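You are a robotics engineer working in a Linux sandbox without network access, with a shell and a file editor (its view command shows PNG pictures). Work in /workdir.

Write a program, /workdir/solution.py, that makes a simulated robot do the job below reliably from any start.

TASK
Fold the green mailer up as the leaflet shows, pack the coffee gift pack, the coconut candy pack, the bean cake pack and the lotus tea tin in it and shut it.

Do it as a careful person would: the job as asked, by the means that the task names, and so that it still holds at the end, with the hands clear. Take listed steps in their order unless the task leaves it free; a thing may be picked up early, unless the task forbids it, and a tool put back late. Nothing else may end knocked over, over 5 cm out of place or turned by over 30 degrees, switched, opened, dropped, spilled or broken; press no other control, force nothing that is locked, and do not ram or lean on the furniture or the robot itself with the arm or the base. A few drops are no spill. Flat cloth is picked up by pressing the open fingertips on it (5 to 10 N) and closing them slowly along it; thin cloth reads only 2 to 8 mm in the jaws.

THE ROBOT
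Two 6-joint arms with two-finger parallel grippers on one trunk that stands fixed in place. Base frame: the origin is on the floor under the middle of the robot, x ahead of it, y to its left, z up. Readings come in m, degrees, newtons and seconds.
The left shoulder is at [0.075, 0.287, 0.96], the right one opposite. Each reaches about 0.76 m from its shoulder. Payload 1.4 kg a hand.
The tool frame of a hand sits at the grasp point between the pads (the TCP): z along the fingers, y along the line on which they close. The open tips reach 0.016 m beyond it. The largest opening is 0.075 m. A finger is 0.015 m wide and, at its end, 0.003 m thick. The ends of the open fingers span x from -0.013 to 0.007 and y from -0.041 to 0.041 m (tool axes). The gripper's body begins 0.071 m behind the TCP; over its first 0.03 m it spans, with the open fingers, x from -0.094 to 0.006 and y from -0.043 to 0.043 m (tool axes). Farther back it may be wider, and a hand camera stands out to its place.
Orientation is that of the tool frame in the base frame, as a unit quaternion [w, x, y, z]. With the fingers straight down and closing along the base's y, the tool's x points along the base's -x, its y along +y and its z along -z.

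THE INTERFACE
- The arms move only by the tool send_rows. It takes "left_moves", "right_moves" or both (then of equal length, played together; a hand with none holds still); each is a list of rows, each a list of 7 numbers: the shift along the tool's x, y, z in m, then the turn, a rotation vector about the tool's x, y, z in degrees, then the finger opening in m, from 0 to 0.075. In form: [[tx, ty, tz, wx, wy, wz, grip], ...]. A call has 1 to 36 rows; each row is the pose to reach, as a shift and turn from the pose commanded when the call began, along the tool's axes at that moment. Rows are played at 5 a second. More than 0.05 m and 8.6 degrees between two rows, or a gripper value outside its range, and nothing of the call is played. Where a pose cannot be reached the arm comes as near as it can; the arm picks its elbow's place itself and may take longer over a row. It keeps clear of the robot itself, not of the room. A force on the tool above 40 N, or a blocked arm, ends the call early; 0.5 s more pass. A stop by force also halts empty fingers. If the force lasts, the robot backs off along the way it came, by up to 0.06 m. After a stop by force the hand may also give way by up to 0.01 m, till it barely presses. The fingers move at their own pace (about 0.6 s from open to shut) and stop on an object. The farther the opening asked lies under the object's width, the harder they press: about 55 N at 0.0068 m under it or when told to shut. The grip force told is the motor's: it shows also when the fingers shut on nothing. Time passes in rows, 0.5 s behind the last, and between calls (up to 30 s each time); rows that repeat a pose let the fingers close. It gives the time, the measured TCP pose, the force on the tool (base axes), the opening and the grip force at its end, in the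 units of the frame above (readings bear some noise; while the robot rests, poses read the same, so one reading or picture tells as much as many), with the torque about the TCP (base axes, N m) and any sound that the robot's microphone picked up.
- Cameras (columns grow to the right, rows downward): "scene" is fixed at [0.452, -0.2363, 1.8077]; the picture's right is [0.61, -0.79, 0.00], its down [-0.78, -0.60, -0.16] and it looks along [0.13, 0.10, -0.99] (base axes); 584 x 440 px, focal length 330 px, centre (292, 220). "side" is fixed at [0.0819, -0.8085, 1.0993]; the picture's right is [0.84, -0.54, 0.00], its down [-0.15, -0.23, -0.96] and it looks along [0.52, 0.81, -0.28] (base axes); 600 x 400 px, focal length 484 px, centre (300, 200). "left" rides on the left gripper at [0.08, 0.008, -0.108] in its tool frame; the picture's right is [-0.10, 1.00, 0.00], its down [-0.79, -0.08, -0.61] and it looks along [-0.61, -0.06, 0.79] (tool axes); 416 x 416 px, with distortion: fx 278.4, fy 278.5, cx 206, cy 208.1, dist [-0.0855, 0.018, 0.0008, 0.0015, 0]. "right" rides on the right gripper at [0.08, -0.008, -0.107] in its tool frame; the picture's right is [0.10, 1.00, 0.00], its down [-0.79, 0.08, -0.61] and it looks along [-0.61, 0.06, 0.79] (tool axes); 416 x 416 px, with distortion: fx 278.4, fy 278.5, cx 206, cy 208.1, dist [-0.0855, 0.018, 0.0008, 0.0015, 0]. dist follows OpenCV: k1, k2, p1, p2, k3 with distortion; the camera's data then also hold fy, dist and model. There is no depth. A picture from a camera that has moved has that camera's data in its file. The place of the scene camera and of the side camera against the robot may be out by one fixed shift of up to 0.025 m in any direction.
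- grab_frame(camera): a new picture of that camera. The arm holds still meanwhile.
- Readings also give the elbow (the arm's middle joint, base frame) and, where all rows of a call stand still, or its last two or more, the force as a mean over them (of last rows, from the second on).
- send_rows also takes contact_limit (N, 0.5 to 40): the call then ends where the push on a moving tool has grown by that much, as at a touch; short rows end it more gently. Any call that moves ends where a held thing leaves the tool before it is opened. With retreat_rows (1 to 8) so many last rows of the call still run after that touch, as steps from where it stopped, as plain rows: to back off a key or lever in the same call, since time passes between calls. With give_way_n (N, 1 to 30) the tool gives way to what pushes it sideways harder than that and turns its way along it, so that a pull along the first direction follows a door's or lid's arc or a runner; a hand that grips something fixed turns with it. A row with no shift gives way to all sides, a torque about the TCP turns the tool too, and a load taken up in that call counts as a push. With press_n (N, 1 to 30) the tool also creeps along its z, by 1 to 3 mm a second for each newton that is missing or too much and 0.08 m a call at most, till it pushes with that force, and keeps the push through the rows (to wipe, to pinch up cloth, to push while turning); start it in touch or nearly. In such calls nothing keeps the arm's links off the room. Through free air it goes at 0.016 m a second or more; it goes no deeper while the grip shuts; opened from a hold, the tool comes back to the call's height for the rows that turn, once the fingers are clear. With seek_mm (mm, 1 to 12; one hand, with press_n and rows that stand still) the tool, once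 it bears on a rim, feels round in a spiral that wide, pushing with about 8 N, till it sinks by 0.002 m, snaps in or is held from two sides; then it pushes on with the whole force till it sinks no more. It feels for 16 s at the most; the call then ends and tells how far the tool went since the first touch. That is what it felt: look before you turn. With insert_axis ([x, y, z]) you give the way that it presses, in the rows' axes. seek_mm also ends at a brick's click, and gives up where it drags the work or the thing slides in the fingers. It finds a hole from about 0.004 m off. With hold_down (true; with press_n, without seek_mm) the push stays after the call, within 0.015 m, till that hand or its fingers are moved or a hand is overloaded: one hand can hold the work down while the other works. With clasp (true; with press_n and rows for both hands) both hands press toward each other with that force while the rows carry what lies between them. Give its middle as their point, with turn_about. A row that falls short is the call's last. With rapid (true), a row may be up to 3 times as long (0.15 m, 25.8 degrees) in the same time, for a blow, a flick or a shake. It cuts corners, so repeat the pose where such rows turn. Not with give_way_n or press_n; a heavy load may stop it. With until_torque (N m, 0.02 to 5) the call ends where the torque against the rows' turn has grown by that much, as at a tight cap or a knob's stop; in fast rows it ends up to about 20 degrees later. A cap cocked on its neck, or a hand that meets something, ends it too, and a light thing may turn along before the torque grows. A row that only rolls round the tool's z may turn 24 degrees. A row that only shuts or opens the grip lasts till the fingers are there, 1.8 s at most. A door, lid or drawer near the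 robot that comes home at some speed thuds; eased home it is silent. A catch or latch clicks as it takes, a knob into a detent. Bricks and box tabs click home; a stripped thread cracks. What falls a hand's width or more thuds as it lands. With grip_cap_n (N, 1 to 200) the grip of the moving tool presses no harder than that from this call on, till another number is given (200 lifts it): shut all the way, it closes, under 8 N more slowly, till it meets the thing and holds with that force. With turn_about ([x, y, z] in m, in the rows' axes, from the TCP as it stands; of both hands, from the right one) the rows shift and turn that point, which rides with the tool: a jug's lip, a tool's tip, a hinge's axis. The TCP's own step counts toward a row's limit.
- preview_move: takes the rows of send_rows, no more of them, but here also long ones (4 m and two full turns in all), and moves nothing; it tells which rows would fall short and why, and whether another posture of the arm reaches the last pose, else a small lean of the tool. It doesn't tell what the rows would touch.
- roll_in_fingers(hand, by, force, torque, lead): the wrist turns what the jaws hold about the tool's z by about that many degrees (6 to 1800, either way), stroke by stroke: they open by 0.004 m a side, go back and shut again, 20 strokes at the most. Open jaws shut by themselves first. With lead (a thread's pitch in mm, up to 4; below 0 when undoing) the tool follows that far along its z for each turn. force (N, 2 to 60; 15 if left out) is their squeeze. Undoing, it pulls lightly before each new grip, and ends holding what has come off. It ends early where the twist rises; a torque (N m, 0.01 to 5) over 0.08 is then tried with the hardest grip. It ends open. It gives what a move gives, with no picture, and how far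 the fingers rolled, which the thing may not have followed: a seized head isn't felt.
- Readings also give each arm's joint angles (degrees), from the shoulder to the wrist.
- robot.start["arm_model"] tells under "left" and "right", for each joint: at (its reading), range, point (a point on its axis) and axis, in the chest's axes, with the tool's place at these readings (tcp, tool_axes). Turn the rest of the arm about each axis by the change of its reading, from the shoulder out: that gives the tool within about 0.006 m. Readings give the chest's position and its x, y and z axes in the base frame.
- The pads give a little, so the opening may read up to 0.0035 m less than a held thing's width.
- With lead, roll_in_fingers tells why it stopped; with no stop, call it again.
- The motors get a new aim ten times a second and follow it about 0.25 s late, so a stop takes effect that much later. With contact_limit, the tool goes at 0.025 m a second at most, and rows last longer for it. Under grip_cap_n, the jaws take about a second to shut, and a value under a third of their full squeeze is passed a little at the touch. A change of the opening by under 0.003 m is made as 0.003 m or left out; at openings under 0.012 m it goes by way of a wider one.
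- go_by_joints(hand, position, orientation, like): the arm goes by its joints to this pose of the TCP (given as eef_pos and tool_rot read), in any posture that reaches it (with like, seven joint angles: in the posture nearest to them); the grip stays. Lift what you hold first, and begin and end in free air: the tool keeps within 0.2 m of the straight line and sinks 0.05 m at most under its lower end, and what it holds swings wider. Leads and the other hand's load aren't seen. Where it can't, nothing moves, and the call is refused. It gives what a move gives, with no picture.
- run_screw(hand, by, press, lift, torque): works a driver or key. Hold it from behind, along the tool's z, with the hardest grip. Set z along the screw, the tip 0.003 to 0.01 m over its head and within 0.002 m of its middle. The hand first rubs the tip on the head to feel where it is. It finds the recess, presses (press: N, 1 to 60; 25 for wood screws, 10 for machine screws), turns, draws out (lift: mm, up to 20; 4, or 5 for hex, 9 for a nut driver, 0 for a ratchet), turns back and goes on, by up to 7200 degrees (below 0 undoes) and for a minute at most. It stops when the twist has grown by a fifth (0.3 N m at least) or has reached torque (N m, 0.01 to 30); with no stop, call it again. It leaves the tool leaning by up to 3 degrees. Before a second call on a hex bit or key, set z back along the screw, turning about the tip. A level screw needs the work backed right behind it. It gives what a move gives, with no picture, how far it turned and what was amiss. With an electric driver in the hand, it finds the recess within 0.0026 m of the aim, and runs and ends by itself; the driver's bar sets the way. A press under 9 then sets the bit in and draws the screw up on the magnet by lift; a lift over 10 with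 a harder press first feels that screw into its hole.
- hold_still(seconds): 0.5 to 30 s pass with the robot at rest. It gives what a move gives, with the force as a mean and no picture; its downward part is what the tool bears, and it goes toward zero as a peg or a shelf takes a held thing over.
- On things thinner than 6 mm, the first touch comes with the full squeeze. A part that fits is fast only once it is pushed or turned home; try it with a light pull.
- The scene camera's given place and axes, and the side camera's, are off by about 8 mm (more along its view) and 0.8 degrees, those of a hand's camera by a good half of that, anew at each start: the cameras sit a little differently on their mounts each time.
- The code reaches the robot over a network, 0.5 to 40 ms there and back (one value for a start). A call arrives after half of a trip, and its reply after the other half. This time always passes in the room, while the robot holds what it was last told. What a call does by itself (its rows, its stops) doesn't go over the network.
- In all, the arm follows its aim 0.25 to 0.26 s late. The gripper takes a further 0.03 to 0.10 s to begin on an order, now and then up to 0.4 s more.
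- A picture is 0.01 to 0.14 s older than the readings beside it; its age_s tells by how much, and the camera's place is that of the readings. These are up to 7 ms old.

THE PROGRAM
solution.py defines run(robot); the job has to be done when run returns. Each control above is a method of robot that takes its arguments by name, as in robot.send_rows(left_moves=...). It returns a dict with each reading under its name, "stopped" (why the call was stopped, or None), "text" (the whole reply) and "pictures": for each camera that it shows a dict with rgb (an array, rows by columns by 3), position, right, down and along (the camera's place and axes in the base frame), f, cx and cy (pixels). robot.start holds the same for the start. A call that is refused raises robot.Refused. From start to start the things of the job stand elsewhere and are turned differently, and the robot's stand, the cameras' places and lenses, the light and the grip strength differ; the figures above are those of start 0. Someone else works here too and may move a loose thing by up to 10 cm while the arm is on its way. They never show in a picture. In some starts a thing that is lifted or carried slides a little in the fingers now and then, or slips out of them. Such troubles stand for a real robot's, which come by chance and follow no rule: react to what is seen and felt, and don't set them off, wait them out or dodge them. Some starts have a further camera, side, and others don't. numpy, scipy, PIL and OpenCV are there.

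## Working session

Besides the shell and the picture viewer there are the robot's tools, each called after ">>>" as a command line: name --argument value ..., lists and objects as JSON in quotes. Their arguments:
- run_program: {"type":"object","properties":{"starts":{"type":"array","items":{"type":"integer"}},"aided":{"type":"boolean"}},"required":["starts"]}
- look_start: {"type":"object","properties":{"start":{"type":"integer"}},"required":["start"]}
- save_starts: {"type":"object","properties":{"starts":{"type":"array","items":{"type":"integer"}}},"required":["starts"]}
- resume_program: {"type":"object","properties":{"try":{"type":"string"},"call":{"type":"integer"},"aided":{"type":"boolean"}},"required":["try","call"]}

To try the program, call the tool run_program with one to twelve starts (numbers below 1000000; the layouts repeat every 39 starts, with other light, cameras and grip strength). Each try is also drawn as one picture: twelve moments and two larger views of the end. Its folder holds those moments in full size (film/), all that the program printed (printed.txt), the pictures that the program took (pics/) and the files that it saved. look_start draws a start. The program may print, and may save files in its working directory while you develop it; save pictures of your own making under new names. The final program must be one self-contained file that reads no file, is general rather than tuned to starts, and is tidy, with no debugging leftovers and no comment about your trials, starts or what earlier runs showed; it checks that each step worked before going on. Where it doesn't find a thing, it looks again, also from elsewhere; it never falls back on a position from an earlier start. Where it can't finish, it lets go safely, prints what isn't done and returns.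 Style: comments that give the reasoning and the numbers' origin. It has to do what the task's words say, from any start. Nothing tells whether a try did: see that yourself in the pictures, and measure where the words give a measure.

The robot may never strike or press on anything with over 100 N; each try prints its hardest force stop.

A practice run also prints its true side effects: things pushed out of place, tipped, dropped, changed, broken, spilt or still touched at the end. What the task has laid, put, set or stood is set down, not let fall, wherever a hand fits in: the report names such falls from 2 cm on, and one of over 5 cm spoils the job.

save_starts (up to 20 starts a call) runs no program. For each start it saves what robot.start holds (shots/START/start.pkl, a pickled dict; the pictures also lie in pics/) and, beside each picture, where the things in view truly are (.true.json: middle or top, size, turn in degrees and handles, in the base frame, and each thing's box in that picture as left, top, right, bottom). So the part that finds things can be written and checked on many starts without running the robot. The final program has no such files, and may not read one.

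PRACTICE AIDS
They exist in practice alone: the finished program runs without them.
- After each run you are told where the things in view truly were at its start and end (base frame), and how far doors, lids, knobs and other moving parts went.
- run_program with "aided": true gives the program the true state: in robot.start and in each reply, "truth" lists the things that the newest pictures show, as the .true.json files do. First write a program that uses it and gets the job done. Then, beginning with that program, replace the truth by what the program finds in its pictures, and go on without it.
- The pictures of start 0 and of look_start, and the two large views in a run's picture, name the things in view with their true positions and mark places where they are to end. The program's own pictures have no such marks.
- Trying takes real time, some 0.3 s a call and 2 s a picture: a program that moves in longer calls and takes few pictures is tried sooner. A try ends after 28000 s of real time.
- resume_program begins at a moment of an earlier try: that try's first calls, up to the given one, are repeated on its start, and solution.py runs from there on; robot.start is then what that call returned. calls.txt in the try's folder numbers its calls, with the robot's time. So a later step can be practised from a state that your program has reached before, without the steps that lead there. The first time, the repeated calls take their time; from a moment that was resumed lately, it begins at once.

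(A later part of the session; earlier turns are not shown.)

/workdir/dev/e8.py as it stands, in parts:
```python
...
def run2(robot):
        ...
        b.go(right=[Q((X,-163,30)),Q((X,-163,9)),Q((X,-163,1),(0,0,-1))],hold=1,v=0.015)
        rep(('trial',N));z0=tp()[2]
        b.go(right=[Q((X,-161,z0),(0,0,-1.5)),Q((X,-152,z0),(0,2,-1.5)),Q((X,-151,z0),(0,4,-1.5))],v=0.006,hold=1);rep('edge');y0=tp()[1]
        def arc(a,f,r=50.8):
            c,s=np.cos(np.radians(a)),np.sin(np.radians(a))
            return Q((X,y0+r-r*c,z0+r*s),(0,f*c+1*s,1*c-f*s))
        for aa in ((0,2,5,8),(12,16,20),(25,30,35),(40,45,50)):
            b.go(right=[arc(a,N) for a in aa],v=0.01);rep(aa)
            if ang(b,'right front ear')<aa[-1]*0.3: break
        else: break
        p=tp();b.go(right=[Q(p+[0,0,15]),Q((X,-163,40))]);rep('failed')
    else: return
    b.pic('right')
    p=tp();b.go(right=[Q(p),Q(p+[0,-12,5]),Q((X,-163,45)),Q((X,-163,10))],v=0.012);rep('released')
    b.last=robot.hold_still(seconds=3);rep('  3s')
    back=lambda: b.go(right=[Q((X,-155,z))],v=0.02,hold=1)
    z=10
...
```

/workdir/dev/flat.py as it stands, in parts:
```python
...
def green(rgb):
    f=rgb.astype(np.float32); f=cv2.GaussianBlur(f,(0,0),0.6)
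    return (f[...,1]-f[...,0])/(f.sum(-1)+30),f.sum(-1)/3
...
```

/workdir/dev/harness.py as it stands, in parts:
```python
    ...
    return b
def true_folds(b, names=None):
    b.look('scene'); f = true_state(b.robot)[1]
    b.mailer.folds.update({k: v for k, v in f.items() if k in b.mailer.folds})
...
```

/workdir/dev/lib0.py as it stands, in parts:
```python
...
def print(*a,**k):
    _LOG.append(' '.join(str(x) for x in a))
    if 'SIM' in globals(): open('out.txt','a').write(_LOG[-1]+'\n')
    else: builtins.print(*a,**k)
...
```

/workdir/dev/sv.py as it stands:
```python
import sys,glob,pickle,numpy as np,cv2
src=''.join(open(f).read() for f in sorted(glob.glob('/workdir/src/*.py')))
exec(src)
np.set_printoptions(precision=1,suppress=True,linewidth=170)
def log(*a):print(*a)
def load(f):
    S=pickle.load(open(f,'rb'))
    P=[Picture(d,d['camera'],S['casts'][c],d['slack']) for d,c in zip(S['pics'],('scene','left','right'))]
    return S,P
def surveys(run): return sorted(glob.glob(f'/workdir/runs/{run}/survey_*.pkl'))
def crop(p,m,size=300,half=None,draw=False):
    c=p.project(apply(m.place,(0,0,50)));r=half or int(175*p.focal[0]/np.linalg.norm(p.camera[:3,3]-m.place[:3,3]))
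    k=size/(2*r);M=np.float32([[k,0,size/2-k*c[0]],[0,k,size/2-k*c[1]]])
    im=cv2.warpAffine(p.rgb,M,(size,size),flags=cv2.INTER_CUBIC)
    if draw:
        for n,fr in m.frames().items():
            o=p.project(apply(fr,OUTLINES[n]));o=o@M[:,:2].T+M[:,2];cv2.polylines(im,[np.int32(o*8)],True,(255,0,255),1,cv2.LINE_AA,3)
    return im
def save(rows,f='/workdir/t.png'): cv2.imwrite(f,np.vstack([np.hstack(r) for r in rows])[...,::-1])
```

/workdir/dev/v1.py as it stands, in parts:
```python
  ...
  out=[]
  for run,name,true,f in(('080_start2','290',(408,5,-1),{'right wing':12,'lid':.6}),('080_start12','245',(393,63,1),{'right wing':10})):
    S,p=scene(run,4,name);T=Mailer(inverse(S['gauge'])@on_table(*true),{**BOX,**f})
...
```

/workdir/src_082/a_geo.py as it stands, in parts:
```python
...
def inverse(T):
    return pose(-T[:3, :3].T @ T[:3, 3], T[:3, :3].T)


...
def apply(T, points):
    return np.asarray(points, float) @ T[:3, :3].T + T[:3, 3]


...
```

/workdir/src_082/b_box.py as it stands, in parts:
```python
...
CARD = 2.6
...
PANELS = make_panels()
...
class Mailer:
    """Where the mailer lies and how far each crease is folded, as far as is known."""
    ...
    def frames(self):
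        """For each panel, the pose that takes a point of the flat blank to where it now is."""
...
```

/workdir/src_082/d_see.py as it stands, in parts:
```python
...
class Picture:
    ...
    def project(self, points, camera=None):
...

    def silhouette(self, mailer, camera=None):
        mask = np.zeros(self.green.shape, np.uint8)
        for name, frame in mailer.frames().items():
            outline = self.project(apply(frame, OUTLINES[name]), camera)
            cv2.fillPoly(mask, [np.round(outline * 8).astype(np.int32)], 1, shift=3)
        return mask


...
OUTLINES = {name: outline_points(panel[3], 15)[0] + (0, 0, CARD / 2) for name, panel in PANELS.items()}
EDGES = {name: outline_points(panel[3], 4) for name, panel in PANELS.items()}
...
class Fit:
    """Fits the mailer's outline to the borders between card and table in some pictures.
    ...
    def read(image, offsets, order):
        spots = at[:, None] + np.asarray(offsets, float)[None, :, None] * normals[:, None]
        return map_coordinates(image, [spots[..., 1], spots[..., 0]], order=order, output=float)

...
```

View /workdir/t.png

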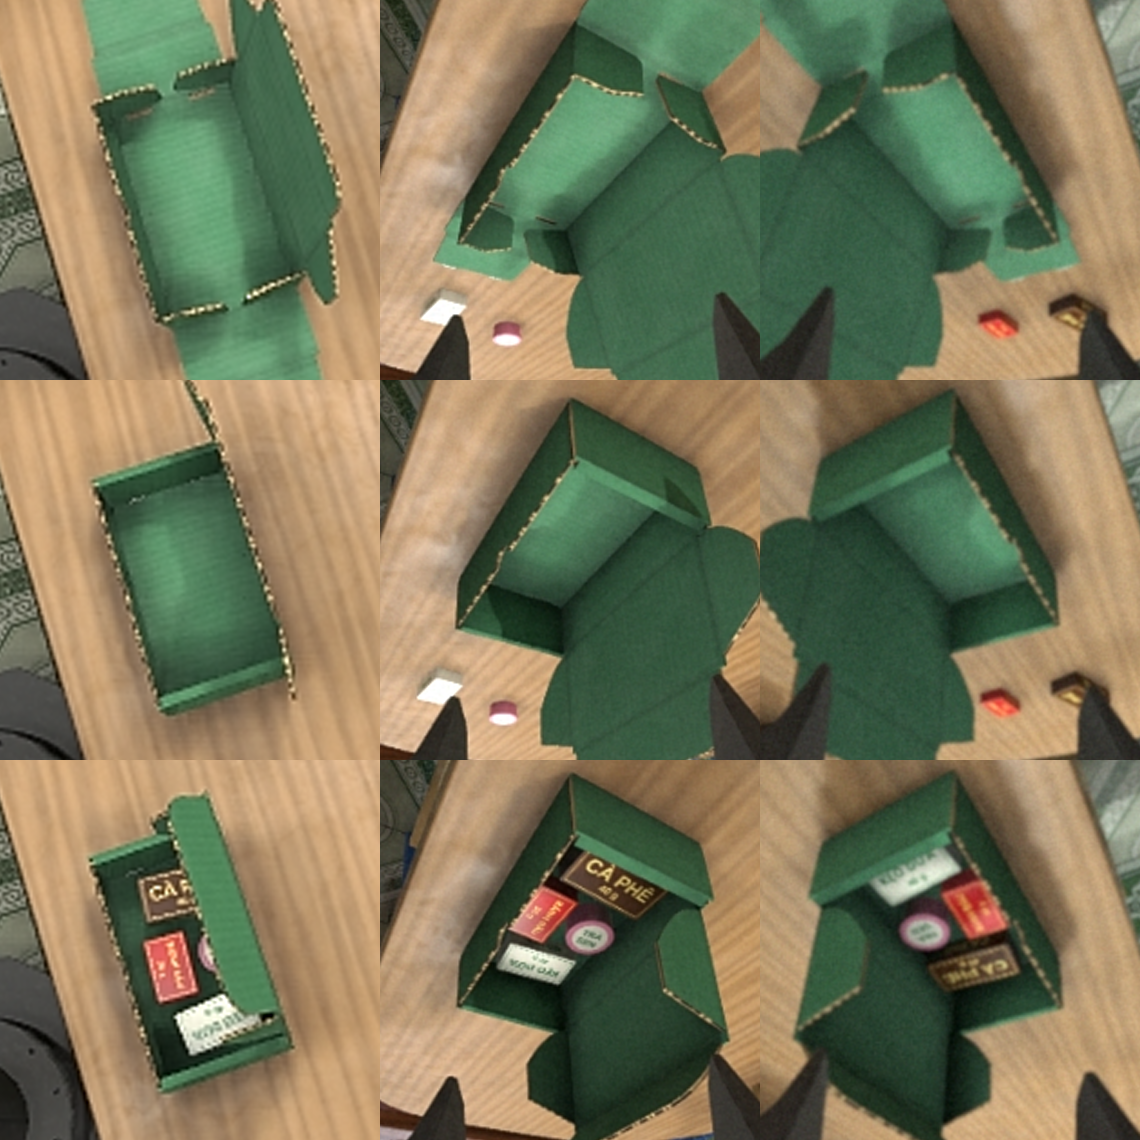

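```bash
cd /workdir && cat >> src/d_see.py <<'E'


def flap_angle(fit, name):
    """The fold of an ear, a wing or the tuck: the angle at which its rim lies on most edges in the
    pictures. The brown cut edge shows against card as well as card shows against the table."""
    _, crease, axis, _ = PANELS[name]
    rim = EDGES[name][0] + (0, 0, CARD / 2)
    rim = rim[np.abs((rim[:, :2] - crease) @ axis[::-1]) > 15]
    angles = range(-21, 151, 3)
    places = [apply(Mailer(fit.mailer.place, {**fit.mailer.folds, name: angle}).frames()[name], rim) for angle in angles]
    scores = np.zeros(len(angles))
    for picture, camera in zip(fit.pictures, fit.cameras):
        cardish = np.clip(picture.green, -0.2, 0.4)
        edges = np.minimum(cv2.dilate(cardish, np.ones((5, 5))) - cv2.erode(cardish, np.ones((3, 3))), 0.35)
        edges *= cv2.dilate(np.float32(picture.evidence > 0), np.ones((5, 5)))
        spots = picture.project(np.array(places), camera)
        scores += map_coordinates(edges, [spots[..., 1], spots[..., 0]], order=1).mean(1)
    flap_angle.scores = scores
    return angles[np.convolve(scores, (1, 2, 1), 'same').argmax()]
E
cat > dev/s1.py <<'E'
exec(open('/workdir/dev/sv.py').read())
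for run in sys.argv[1:]:
  for f in surveys(run)[:-1]:
    S,P=load(f);T={k.replace(' flap',''):v for k,v in S['true_folds'].items()}
    m=Mailer(S['place'],S['folds']);locked=m.folds['left outer']>45
    fit=Fit(P,m,place=(6,2),folds={'lid':4} if locked else {'front':6,'back':6,'lid':4})
    o=inverse(S['true'])@fit.mailer.place
    out=[]
    for n in (['left wing','right wing','tuck'] if locked else ['left front ear','right front ear','left back ear','right back ear','left wing','right wing']):
        a=flap_angle(fit,n);s=flap_angle.scores;far=s[np.abs(np.arange(-21,151,3)-a)>20].max()
        out.append('%s %d/%.0f(%.2f %.2f)'%(''.join(w[0] for w in n.split()),a,T.get(n,np.nan),s.max(),far))
    print(run[-2:],f[-7:-4],'m%d d%d'%(fit.matched,fit.denied),o[:2,3],*out)
E
python3 dev/s1.py 082_start{18,33,2,7,23}
```

```text
18 155 m798 d22 [-0.7  0.2] lfe 9/-11(0.43 0.38) rfe 3/-11(0.50 0.38) lbe -3/-5(0.81 0.37) rbe -3/-5(0.83 0.36) lw 6/6(0.63 0.40) rw 0/0(0.83 0.37)
18 208 m1076 d7 [0.1 0.2] lfe 90/88(0.56 0.53) rfe 90/88(0.61 0.55) lbe 87/85(0.63 0.44) rbe 84/85(0.74 0.41) lw 6/6(0.93 0.41) rw 0/0(1.04 0.38)
18 278 m1296 d20 [ 1.5 -1.6] lw 15/13(0.60 0.33) rw 3/0(0.66 0.37) t 0/-0(0.85 0.17)
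18 389 m1333 d42 [-1.4 -1.6] lw 15/13(0.68 0.36) rw 3/0(0.68 0.44) t 0/-0(0.80 0.25)
18 445 m877 d164 [ 0.3 -1.7] lw 90/89(0.72 0.38) rw 93/90(0.82 0.46) t 42/38(0.76 0.44)
18 453 m905 d98 [ 0.5 -1.8] lw 90/89(0.75 0.40) rw 93/90(0.80 0.47) t 42/38(0.77 0.43)
33 173 m800 d25 [ 0.7 -1. ] lfe -9/-10(0.53 0.38) rfe -9/-10(0.76 0.30) lbe -3/-5(0.85 0.27) rbe 0/-5(0.81 0.34) lw 0/0(0.87 0.42) rw 9/8(0.85 0.32)
33 226 m956 d9 [0.3 0.2] lfe 90/88(0.51 0.43) rfe 93/87(0.56 0.43) lbe 87/87(0.63 0.40) rbe 90/86(0.68 0.41) lw 0/0(0.98 0.35) rw 9/8(0.93 0.39)
33 296 m815 d28 [1.6 0.6] lw 15/12(0.65 0.19) rw 9/7(0.69 0.28) t 0/0(0.75 0.13)
33 417 m933 d14 [1.7 0.2] lw 15/12(0.65 0.35) rw 9/7(0.61 0.32) t 3/0(0.70 0.25)
33 473 m820 d34 [ 2.2 -0.8] lw 93/90(0.60 0.43) rw 93/91(0.67 0.54) t 51/39(0.77 0.44)
33 481 m823 d24 [ 1.9 -0.8] lw 93/90(0.64 0.47) rw 93/91(0.69 0.51) t 48/39(0.82 0.43)
t2 115 m876 d48 [0.5 0.4] lfe -6/-11(0.63 0.26) rfe -6/-11(0.66 0.28) lbe 0/-4(0.82 0.43) rbe 0/-4(0.82 0.40) lw 3/0(1.04 0.31) rw 12/9(0.96 0.34)
t2 168 m926 d20 [-0.5  0.8] lfe -3/87(0.66 0.56) rfe -3/88(0.64 0.57) lbe 87/86(0.68 0.38) rbe 87/87(0.77 0.33) lw 0/0(1.02 0.31) rw 9/10(1.03 0.32)
t2 235 m884 d26 [-0.1  0.1] lw 3/0(1.00 0.27) rw 12/12(0.92 0.31) t 0/0(0.88 0.18)
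t2 385 m913 d63 [-1.2  0.5] lw 90/87(0.80 0.35) rw 93/91(0.81 0.62) t 42/39(0.83 0.41)
t2 393 m908 d62 [-1.2  0.6] lw 90/87(0.80 0.35) rw 93/91(0.82 0.63) t 42/39(0.84 0.41)
t7 169 m788 d42 [-0.5 -0.5] lfe -12/-12(0.58 0.38) rfe -12/-12(0.76 0.39) lbe -3/-5(0.76 0.32) rbe 0/-5(0.83 0.35) lw 12/9(0.70 0.40) rw 3/0(0.85 0.35)
t7 222 m983 d13 [-0.2 -0.9] lfe 87/87(0.55 0.42) rfe 87/87(0.58 0.43) lbe 84/83(0.62 0.43) rbe 84/85(0.74 0.39) lw 9/9(0.96 0.38) rw 0/0(1.05 0.38)
t7 289 m962 d17 [ 0.9 -2.9] lw 12/12(0.68 0.21) rw 0/-1(0.68 0.34) t 3/0(0.80 0.19)
t7 403 m1015 d0 [-0.6 -2.5] lw 12/12(0.67 0.35) rw 0/-1(0.71 0.36) t 3/0(0.73 0.24)
t7 459 m856 d38 [-0.6 -3.1] lw 90/88(0.54 0.38) rw 90/90(0.64 0.46) t 51/38(0.70 0.37)
t7 467 m864 d30 [-0.3 -3.1] lw 90/88(0.52 0.40) rw 90/90(0.62 0.47) t 51/38(0.69 0.37)
23 101 m907 d48 [-1.5 -2.5] lfe 3/-12(0.51 0.31) rfe -12/-12(0.49 0.32) lbe 0/-5(0.83 0.34) rbe 0/-5(0.83 0.38) lw 3/0(1.00 0.31) rw 12/8(0.80 0.28)
23 154 m1031 d20 [-1.9 -2.7] lfe 87/88(0.57 0.48) rfe 90/87(0.63 0.57) lbe 87/86(0.70 0.35) rbe 90/87(0.77 0.35) lw 0/0(1.01 0.29) rw 9/8(0.98 0.36)
23 221 m1077 d44 [-0.8 -3.1] lw 0/0(0.76 0.24) rw 9/10(0.60 0.28) t 0/0(0.85 0.16)
23 332 m1156 d21 [-1.2 -2.4] lw 0/0(0.71 0.36) rw 12/10(0.67 0.36) t 0/0(0.86 0.23)
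23 388 m1156 d180 [-0.4 -2.4] lw 93/90(0.74 0.36) rw 90/88(0.86 0.40) t 39/39(0.75 0.45)
23 396 m1168 d173 [-0.6 -2.4] lw 93/90(0.75 0.37) rw 90/88(0.86 0.42) t 39/39(0.73 0.45)
```

```bash
cd /workdir && python3 - <<'E'
s=open('src/d_see.py').read()
s=s.replace("""    def silhouette(self, mailer, camera=None):
        mask = np.zeros(self.green.shape, np.uint8)
        for name, frame in mailer.frames().items():
            outline = self.project(apply(frame, OUTLINES[name]), camera)
            cv2.fillPoly(mask, [np.round(outline * 8).astype(np.int32)], 1, shift=3)
""","""    def silhouette(self, mailer, camera=None, without=None):
        mask = np.zeros(self.green.shape, np.uint8)
        for name, frame in mailer.frames().items():
            if name != without:
                outline = self.project(apply(frame, OUTLINES[name]), camera)
                cv2.fillPoly(mask, [np.round(outline * 8).astype(np.int32)], 1, shift=3)
""")
s=s.replace("""        edges *= cv2.dilate(np.float32(picture.evidence > 0), np.ones((5, 5)))
""","""        edges *= cv2.dilate(np.float32(picture.evidence > 0), np.ones((5, 5)))
        # The outline of the other panels says nothing about this one.
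        edges *= 1 - cv2.morphologyEx(picture.silhouette(fit.mailer, camera, name), cv2.MORPH_GRADIENT, np.ones((7, 7)))
""")
open('src/d_see.py','w').write(s)
E
python3 dev/s1.py 082_start{18,33,2,7,23}
```

```text
18 155 m798 d22 [-0.7  0.2] lfe 147/-11(0.36 0.32) rfe 93/-11(0.36 0.36) lbe -3/-5(0.41 0.34) rbe -3/-5(0.43 0.33) lw 6/6(0.50 0.32) rw 0/0(0.67 0.31)
18 208 m1076 d7 [0.1 0.2] lfe 90/88(0.50 0.34) rfe 90/88(0.56 0.35) lbe 87/85(0.56 0.31) rbe 84/85(0.66 0.28) lw 6/6(0.91 0.27) rw 0/0(1.01 0.27)
18 278 m1296 d20 [ 1.5 -1.6] lw 15/13(0.56 0.17) rw 3/0(0.64 0.13) t 0/-0(0.51 0.09)
18 389 m1333 d42 [-1.4 -1.6] lw 15/13(0.64 0.25) rw 0/0(0.65 0.36) t 0/-0(0.53 0.20)
18 445 m877 d164 [ 0.3 -1.7] lw 90/89(0.51 0.26) rw 93/90(0.78 0.42) t 42/38(0.66 0.41)
18 453 m905 d98 [ 0.5 -1.8] lw 93/89(0.52 0.27) rw 93/90(0.76 0.41) t 42/38(0.68 0.41)
33 173 m800 d25 [ 0.7 -1. ] lfe 93/-10(0.23 0.21) rfe -9/-10(0.33 0.30) lbe -3/-5(0.43 0.24) rbe -3/-5(0.42 0.32) lw 0/0(0.75 0.20) rw 9/8(0.57 0.29)
33 226 m956 d9 [0.3 0.2] lfe 90/88(0.51 0.26) rfe 93/87(0.56 0.18) lbe 87/87(0.58 0.30) rbe 90/86(0.64 0.20) lw 0/0(0.96 0.24) rw 9/8(0.90 0.34)
33 296 m815 d28 [1.6 0.6] lw 15/12(0.62 0.16) rw 9/7(0.61 0.19) t 0/0(0.51 0.08)
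33 417 m933 d14 [1.7 0.2] lw 15/12(0.63 0.25) rw 9/7(0.58 0.29) t 3/0(0.64 0.17)
33 473 m820 d34 [ 2.2 -0.8] lw 93/90(0.43 0.22) rw 93/91(0.63 0.34) t 51/39(0.69 0.40)
33 481 m823 d24 [ 1.9 -0.8] lw 93/90(0.46 0.23) rw 93/91(0.66 0.34) t 48/39(0.75 0.40)
t2 115 m876 d48 [0.5 0.4] lfe 99/-11(0.24 0.21) rfe 93/-11(0.28 0.19) lbe 0/-4(0.48 0.32) rbe -3/-4(0.53 0.37) lw 3/0(0.95 0.27) rw 12/9(0.80 0.25)
t2 168 m926 d20 [-0.5  0.8] lfe 87/87(0.56 0.31) rfe 90/88(0.57 0.21) lbe 87/86(0.57 0.36) rbe 90/87(0.68 0.21) lw 0/0(1.01 0.27) rw 9/10(1.02 0.30)
t2 235 m884 d26 [-0.1  0.1] lw 3/0(0.96 0.22) rw 12/12(0.85 0.23) t 0/0(0.79 0.10)
t2 385 m913 d63 [-1.2  0.5] lw 90/87(0.55 0.25) rw 93/91(0.78 0.36) t 42/39(0.73 0.37)
t2 393 m908 d62 [-1.2  0.6] lw 90/87(0.55 0.27) rw 93/91(0.78 0.37) t 42/39(0.74 0.38)
t7 169 m788 d42 [-0.5 -0.5] lfe 102/-12(0.33 0.24) rfe -15/-12(0.38 0.33) lbe -3/-5(0.42 0.29) rbe -3/-5(0.43 0.32) lw 12/9(0.56 0.32) rw 0/0(0.72 0.31)
t7 222 m983 d13 [-0.2 -0.9] lfe 87/87(0.55 0.29) rfe 87/87(0.58 0.23) lbe 84/83(0.56 0.32) rbe 84/85(0.68 0.25) lw 9/9(0.94 0.31) rw 0/0(1.04 0.28)
t7 289 m962 d17 [ 0.9 -2.9] lw 12/12(0.65 0.18) rw 0/-1(0.67 0.15) t 3/0(0.51 0.08)
t7 403 m1015 d0 [-0.6 -2.5] lw 12/12(0.65 0.25) rw 0/-1(0.69 0.31) t 3/0(0.60 0.15)
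t7 459 m856 d38 [-0.6 -3.1] lw 93/88(0.36 0.17) rw 90/90(0.61 0.41) t 51/38(0.43 0.30)
t7 467 m864 d30 [-0.3 -3.1] lw 93/88(0.34 0.17) rw 90/90(0.59 0.41) t 51/38(0.43 0.30)
23 101 m907 d48 [-1.5 -2.5] lfe 96/-12(0.24 0.20) rfe 96/-12(0.32 0.19) lbe -3/-5(0.42 0.28) rbe -3/-5(0.46 0.36) lw 3/0(0.88 0.25) rw 9/8(0.66 0.25)
23 154 m1031 d20 [-1.9 -2.7] lfe 87/88(0.57 0.26) rfe 90/87(0.63 0.18) lbe 87/86(0.63 0.34) rbe 90/87(0.71 0.19) lw 0/0(1.01 0.25) rw 9/8(0.96 0.26)
23 221 m1077 d44 [-0.8 -3.1] lw 0/0(0.72 0.16) rw 9/10(0.54 0.14) t 0/0(0.51 0.10)
23 332 m1156 d21 [-1.2 -2.4] lw 0/0(0.66 0.27) rw 12/10(0.61 0.28) t 0/0(0.51 0.18)
23 388 m1156 d180 [-0.4 -2.4] lw 93/90(0.51 0.26) rw 90/88(0.82 0.32) t 39/39(0.67 0.44)
23 396 m1168 d173 [-0.6 -2.4] lw 93/90(0.53 0.25) rw 90/88(0.82 0.32) t 39/39(0.66 0.44)
```

```bash
cd /workdir && for s in 18 33 2 7 23; do echo "-- $s"; grep -hE "pressed|gripped|tipped [0-9]|landed \||s (raised|over|back|walls) |rolled gap|down gap" runs/082_start$s/out.txt | sed -E 's/^ *[0-9]+ +[0-9]+s //; s/\| est.*//; s/ (r|l)(t|i|o|w|fe|be)=-?[0-9]+//g; s/ (coff|coco|bean|lotu)\([^)]*\)//g' | cut -c1-110; grep -h '!!' runs/082_start$s/out.txt | cut -c7-70 | tr '\n' ';'; echo; done | head -90; grep -h "^seen" runs/08[02]_*/out.txt | awk '{print $(NF-1),$NF}' | tr '\n' ' '
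```

```text
-- 18
raised | l[ 69  81 107] r[ -9 -30   8] | back=86 lid=6 box(388 -140 0 y1 t0) 
over | l[-20  75  79] | back=135 box(386 -139 0 y1 t0) 
back | l[ 57  79 115] | back=85 box(385 -146 0 y1 t0) 
tipped 56 | l[153  73  48] | back=72 box(414 -145 50 y2 t57) 
gripped | l[153  73  48] r[-29 -20 131] | front=6 back=72 box(410 -145 48 y2 t57) 
landed | l[ 79  73 108] r[-56 -18  44] | front=86 back=82 box(392 -137 2 y1 t1) 
walls | l[-100  155  262] r[-103 -168  262] | lid=1 box(389 -135 0 y0 t0) 
rolled gap 9.1 | l[ 60  74 115] r[-21 -97  36] | lid=2 front=86 box(392 -133 0 y0 t0) 
down gap 18.2 | l[ 60  74 115] r[-23 -99  32] | lid=2 front=86 box(391 -132 0 y-1 t0) 
rolled gap 9.1 | l[-20  96  37] r[-57 -57  38] | front=88 box(389 -138 1 y0 t0) 
down gap 17.7 | l[-21  99  35] r[-56 -57  38] | front=88 box(389 -138 0 y0 t0) 
landed | l[-25   6 180] r[-10 -67 169] | tf=40 lid=24 box(381 -6 0 y0 t0) 
pressed | l[-10  14  62] r[66 26  7] | back=91 front=89 tf=88 lid=91 box(381 -3 0 y-1 t0) 
231 heard click, click;253 stopped stopped in row 20 (left hand): the held thing left t;262 heard click, click;
-- 33
raised | l[-8 27  8] r[ 70 -79 109] | back=85 lid=6 box(411 85 0 y-1 t0) 
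over | r[-25 -74  82] | lid=1 back=136 box(411 87 1 y-2 t0) 
back | r[ 55 -76 118] | back=86 box(413 92 0 y-2 t0) 
tipped 57 | r[152 -73  49] | back=72 box(442 91 49 y-2 t56) 
gripped | l[-29  19 131] r[153 -74  49] | front=7 back=72 box(439 91 48 y-2 t56) 
landed | l[-56  17  45] r[ 80 -72 108] | front=86 back=82 box(411 82 2 y-1 t1) 
walls | l[-104  163  263] r[ -99 -161  262] | box(406 82 0 y-1 t0) 
rolled gap 9.2 | l[-20  95  37] r[ 62 -76 114] | lid=4 front=85 box(413 75 0 y-2 t0) 
down gap 18.5 | l[-22  97  32] r[ 62 -76 113] | lid=4 front=85 box(412 74 0 y-1 t0) 
rolled gap 9.2 | l[-57  58  36] r[-19 -96  40] | front=89 box(413 84 1 y1 t0) 
down gap 18.5 | l[-57  59  36] r[-22 -99  34] | front=89 box(411 84 0 y0 t0) 
landed | l[-25   4 181] r[-10 -68 169] | tf=40 lid=23 box(396 0 0 y0 t0) 
pressed | l[-9 12 64] r[68 27  5] | back=91 tf=88 front=89 lid=91 box(399 2 0 y-2 t0) 
241 stopped stopped in row 20 (left hand): the held thing left t;250 heard click, click;282 heard click, click;
-- 2
raised | l[-8 27  8] r[ 67 -80 108] | back=84 lid=6 box(406 16 0 y-2 t0) 
over | r[-22 -75  81] | lid=1 back=135 box(404 17 0 y-3 t0) 
back | r[ 57 -75 115] | back=85 box(405 20 0 y-3 t0) 
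tipped 56 | r[152 -74  49] | back=71 box(433 19 48 y-3 t56) 
gripped | l[-30  21 132] r[152 -74  49] | front=8 back=70 box(430 18 47 y-3 t55) 
landed | l[-56  17  43] r[ 81 -73 108] | front=88 back=80 box(408 12 1 y-1 t0) 
walls | l[-105  166  261] r[-103 -161  261] | box(404 12 0 y-1 t0) 
rolled gap 9.2 | l[-20  95  39] r[ 58 -74 114] | lid=1 front=86 box(407 8 0 y-1 t0) 
down gap 17.6 | l[-22  97  34] r[ 58 -74 114] | lid=1 front=86 box(405 7 0 y0 t0) 
rolled gap 9.0 | l[-57  59  37] r[-20 -97  39] | front=89 box(408 16 1 y1 t0) 
down gap 18.3 | l[-57  59  37] r[ -20 -100   35] | front=89 box(407 16 0 y1 t0) 
landed | l[-27   6 182] r[ -9 -68 169] | tf=40 lid=24 box(403 10 0 y0 t0) 
pressed | l[-12  14  63] r[68 27  6] | back=91 tf=88 front=89 lid=91 box(401 14 0 y-1 t0) 
191 heard click, click;221 heard click, click;
-- 7
raised | l[ 68  80 109] r[ -7 -31   7] | back=84 lid=6 box(385 -82 0 y1 t0) 
over | l[-20  74  81] | back=135 box(384 -83 0 y2 t0) 
back | l[ 56  76 116] | back=86 box(384 -87 0 y2 t0) 
tipped 56 | l[154  74  49] | back=72 box(413 -86 50 y2 t57) 
gripped | l[154  74  49] r[-30 -20 131] | front=7 back=71 box(409 -86 48 y2 t56) 
landed | l[ 76  74 105] r[-56 -17  44] | front=86 back=82 box(390 -78 2 y0 t1) 
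walls | l[-98 163 262] r[-103 -165  262] | box(386 -80 0 y0 t0) 
rolled gap 9.1 | l[ 60  75 117] r[-16 -96  39] | lid=2 front=86 box(390 -76 0 y1 t0) 
down gap 17.5 | l[ 59  75 117] r[-19 -99  34] | lid=2 front=86 box(389 -76 0 y0 t0) 
rolled gap 9.1 | l[-19  96  39] r[-54 -58  39] | front=89 box(391 -83 1 y0 t0) 
down gap 18.2 | l[-20 101  34] r[-54 -58  39] | front=89 box(390 -82 0 y0 t0) 
landed | l[-25   6 183] r[-10 -69 168] | tf=41 lid=23 box(376 -6 0 y0 t0) 
pressed | l[-9 15 63] r[66 24  7] | back=91 front=89 tf=88 lid=91 box(378 -4 0 y-1 t0) 
245 heard click, click;275 heard click, click;
-- 23
raised | l[-8 30  8] r[ 67 -80 108] | back=84 lid=6 box(402 26 0 y1 t0) 
over | r[-23 -74  80] | lid=1 back=135 box(401 27 0 y0 t0) 
back | r[ 56 -75 117] | back=85 box(403 31 0 y0 t0) 
tipped 56 | r[149 -73  48] | back=71 box(432 31 49 y0 t57) 
gripped | l[-31  19 131] r[150 -73  48] | front=8 back=70 box(428 31 48 y0 t56) 
landed | l[-56  17  43] r[ 77 -73 108] | front=87 back=81 box(406 25 1 y1 t0) 
walls | l[-104  166  264] r[-102 -161  262] | box(404 24 0 y1 t0) 
rolled gap 8.9 | l[-20  94  39] r[ 56 -74 112] | front=85 box(405 20 0 y1 t0) 
down gap 18.1 | l[-21  97  33] r[ 56 -74 112] | front=85 box(404 20 0 y1 t0) 
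rolled gap 8.9 | l[-55  61  37] r[-21 -96  38] | front=89 box(406 29 1 y3 t0) 
down gap 19.0 | l[-55  61  37] r[-22 -99  33] | front=89 box(405 29 0 y3 t0) 
landed | l[-25   8 179] r[-10 -67 168] | tf=40 lid=24 box(389 4 0 y1 t0) 
pressed | l[-9 15 62] r[67 28  6] | back=91 tf=88 front=89 lid=91 box(386 8 0 y1 t0) 
177 heard click, click;207 heard click, click;
[-5.5 4.7] 2. ] 2.5 -1.3] [6. 4.] 142.4 -102.6] 150.6 -105.5] 150.6 -105.5] 1. ] [3.9 0.7] [2.3 1.7] 1. -3.9] [6. 2.] [-2.7 -0.8] 2.1 -1.9] [1.4 2.4] [4. 2.] [0.9 1.8] 6.7 -2.7] -4. ] [7.7 2.1] [1.6 5.8] [0. 0.] [6. 0.6] [2.4 3.8] [1.8 2.2] [4. 2.] 1. -34.9] 6.1 -53.3] [-0.5 -1.9] [4.4 0.9] 3.2 -3.1] [4. 0.] 
```

```bash
cd /workdir && grep -E -B1 -A3 "^seen.*(102.6|-34.9|-53.3)" runs/08[02]_*/out.txt | sed -E 's/ (r|l)(t|i|o|w|fe|be)=-?[0-9]+//g; s/\| est.*//' | cut -c6-170; sed -n '/== close_sides/,$p' runs/080_start2/out.txt | sed -E 's/ (r|l)(t|i|o|w|fe|be)=-?[0-9]+//g; s/\| est.*//' | head -12 | cut -c1-170; cat dev/dry.py | head -40
```

```text
080_start12/out.txt-found coffee gift pack (array([452., 384.]), -92.0)
080_start12/out.txt:seen coffee gift pack [582. 502.] 59.00000000000001 [ 142.4 -102.6]
080_start12/out.txt-found coffee gift pack (array([452., 386.]), -92.0)
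080_start12/out.txt-found coffee gift pack (array([452., 386.]), -90.0)
080_start12/out.txt-seen coffee gift pack [582. 516.] 58.00000000000001 [ 150.6 -105.5]

082_start7/out.txt-found coffee gift pack (array([398., 236.]), -68.0)
082_start7/out.txt:seen coffee gift pack [366. 222.] -69.99999999999999 [  1.  -34.9]
082_start7/out.txt:seen coffee gift pack [318. 198.] -76.00000000000001 [  6.1 -53.3]
082_start7/out.txt-seen coffee gift pack [316. 198.] -73.99999999999999 [-0.5 -1.9]
082_start7/out.txt-303  485s grip 41.6 | l[-81 279  -2] | front=89 back=89 lid=-1 box(389 -80 0 y0 t0) 
082_start7/out.txt-308  497s set down | l[ 3 44  1] | front=89 back=89 lid=-1 coff(4 42 14 y1 t0) box(389 -80 0 y0 t0) 
269  428s == close_sides | | box(408 5 0 y-1 t0) 
   est {'front': 86, 'back': 97, 'lid': -5}
checkpoint 4 call 269
found coffee gift pack (array([594., 164.]), -14.999999999999998)
found coffee gift pack (array([594., 164.]), -14.999999999999998)
found coffee gift pack (array([594., 164.]), -14.999999999999998)
found coffee gift pack (array([574., 464.]), 18.0)
found coffee gift pack (array([592., 166.]), -14.999999999999998)
found coffee gift pack (array([596., 166.]), -17.000000000000004)
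found coffee gift pack (array([328., 364.]), -59.99999999999999)
seen coffee gift pack [328. 366.] -66.0 [-1.7  1. ]
341  524s grip 42.4 | | front=89 back=89 box(408 5 0 y-1 t0) 
# reach/deck/table/arm-arm check of step functions over box places: dry.py "code using b,H(side),W(worker half)" [folds]
exec(open('/workdir/dev/des.py').read())
REC={};cur=[]
def log(*a): pass
def check(tag='',*a,**k):
    key=(len(seen),tag.split(' z ')[0]);seen.append(tag)
    for k,v in cur:
        o=REC.setdefault(key,{})
        if k not in o or v<o[k][0]: o[k]=(v,HERE)
    cur.clear()
def observe(*a,**k): pass
def keep(*a): pass
Body.look=lambda *a:None
def _follow(self,plans,rest,options):
    n=max(len(p[0]) for p in plans.values())
    for side,(motors,aims) in plans.items():
        arm=self.arms[side];free=len(aims)>1 and aims[0] is aims[-1]
        arm.aim=aims[-1];q=arm.solve(aims[-1])[0];arm.q_read=arm.q_motor=q;arm.gap=arm.gap_command=aims[-1].gap;arm.exact=True;arm.read=forward(side,q)
        arm.joints=lambda q=q:q
    for side,(motors,aims) in plans.items():
        for aim in (aims[-1:] if aims[0] is aims[-1] else aims[::2]+aims[-1:]):
            g,B=gaps(self,side,aim,touch=('',));w='W' if side==SIDE else 'H';C=self.arms[side].balls(self.arms[side].solve(aim)[1],aim.gap);O=self.other(side);cur.append(('cmdarm',ball_gap(C,O.balls(O.solve(O.aim)[1],O.gap))+10));cur.append((w+'cmddeck',(np.hypot(np.maximum(C[:,0]-DECK_X,0),np.maximum(C[:,2]-DECK_Z,0))-C[:,3]).min()+5))
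            cur.extend([(w+'room',g['room']),(w+'deck',g['deck']),(w+'table',g['table']),('arm',ball_gap(B,self.other(side).balls()))])
    return True
Body.follow=_follow
_solve=Arm.solve
def _s(self,aim):
    q,m,r=_solve(self,aim)
    return q,m,r
Failed0=Failed
def _move(self,step=20.,swing=7.,rest=0,options=None,**ways):
    plans={}
    for side,way in ways.items():
        aims=[]
        for goal in way:
            st=aims[-1] if aims else self.arms[side].aim
            n=math.ceil(max(np.linalg.norm(goal.p-apply(st.tool(),goal.tip))/20,1e-6));aims+=[st.toward(goal,(i+1)/n) for i in range(n)]
        plans[side]=aims,aims+[aims[-1].but()]
    return self.follow(plans,0,{})
Body.move=_move
```

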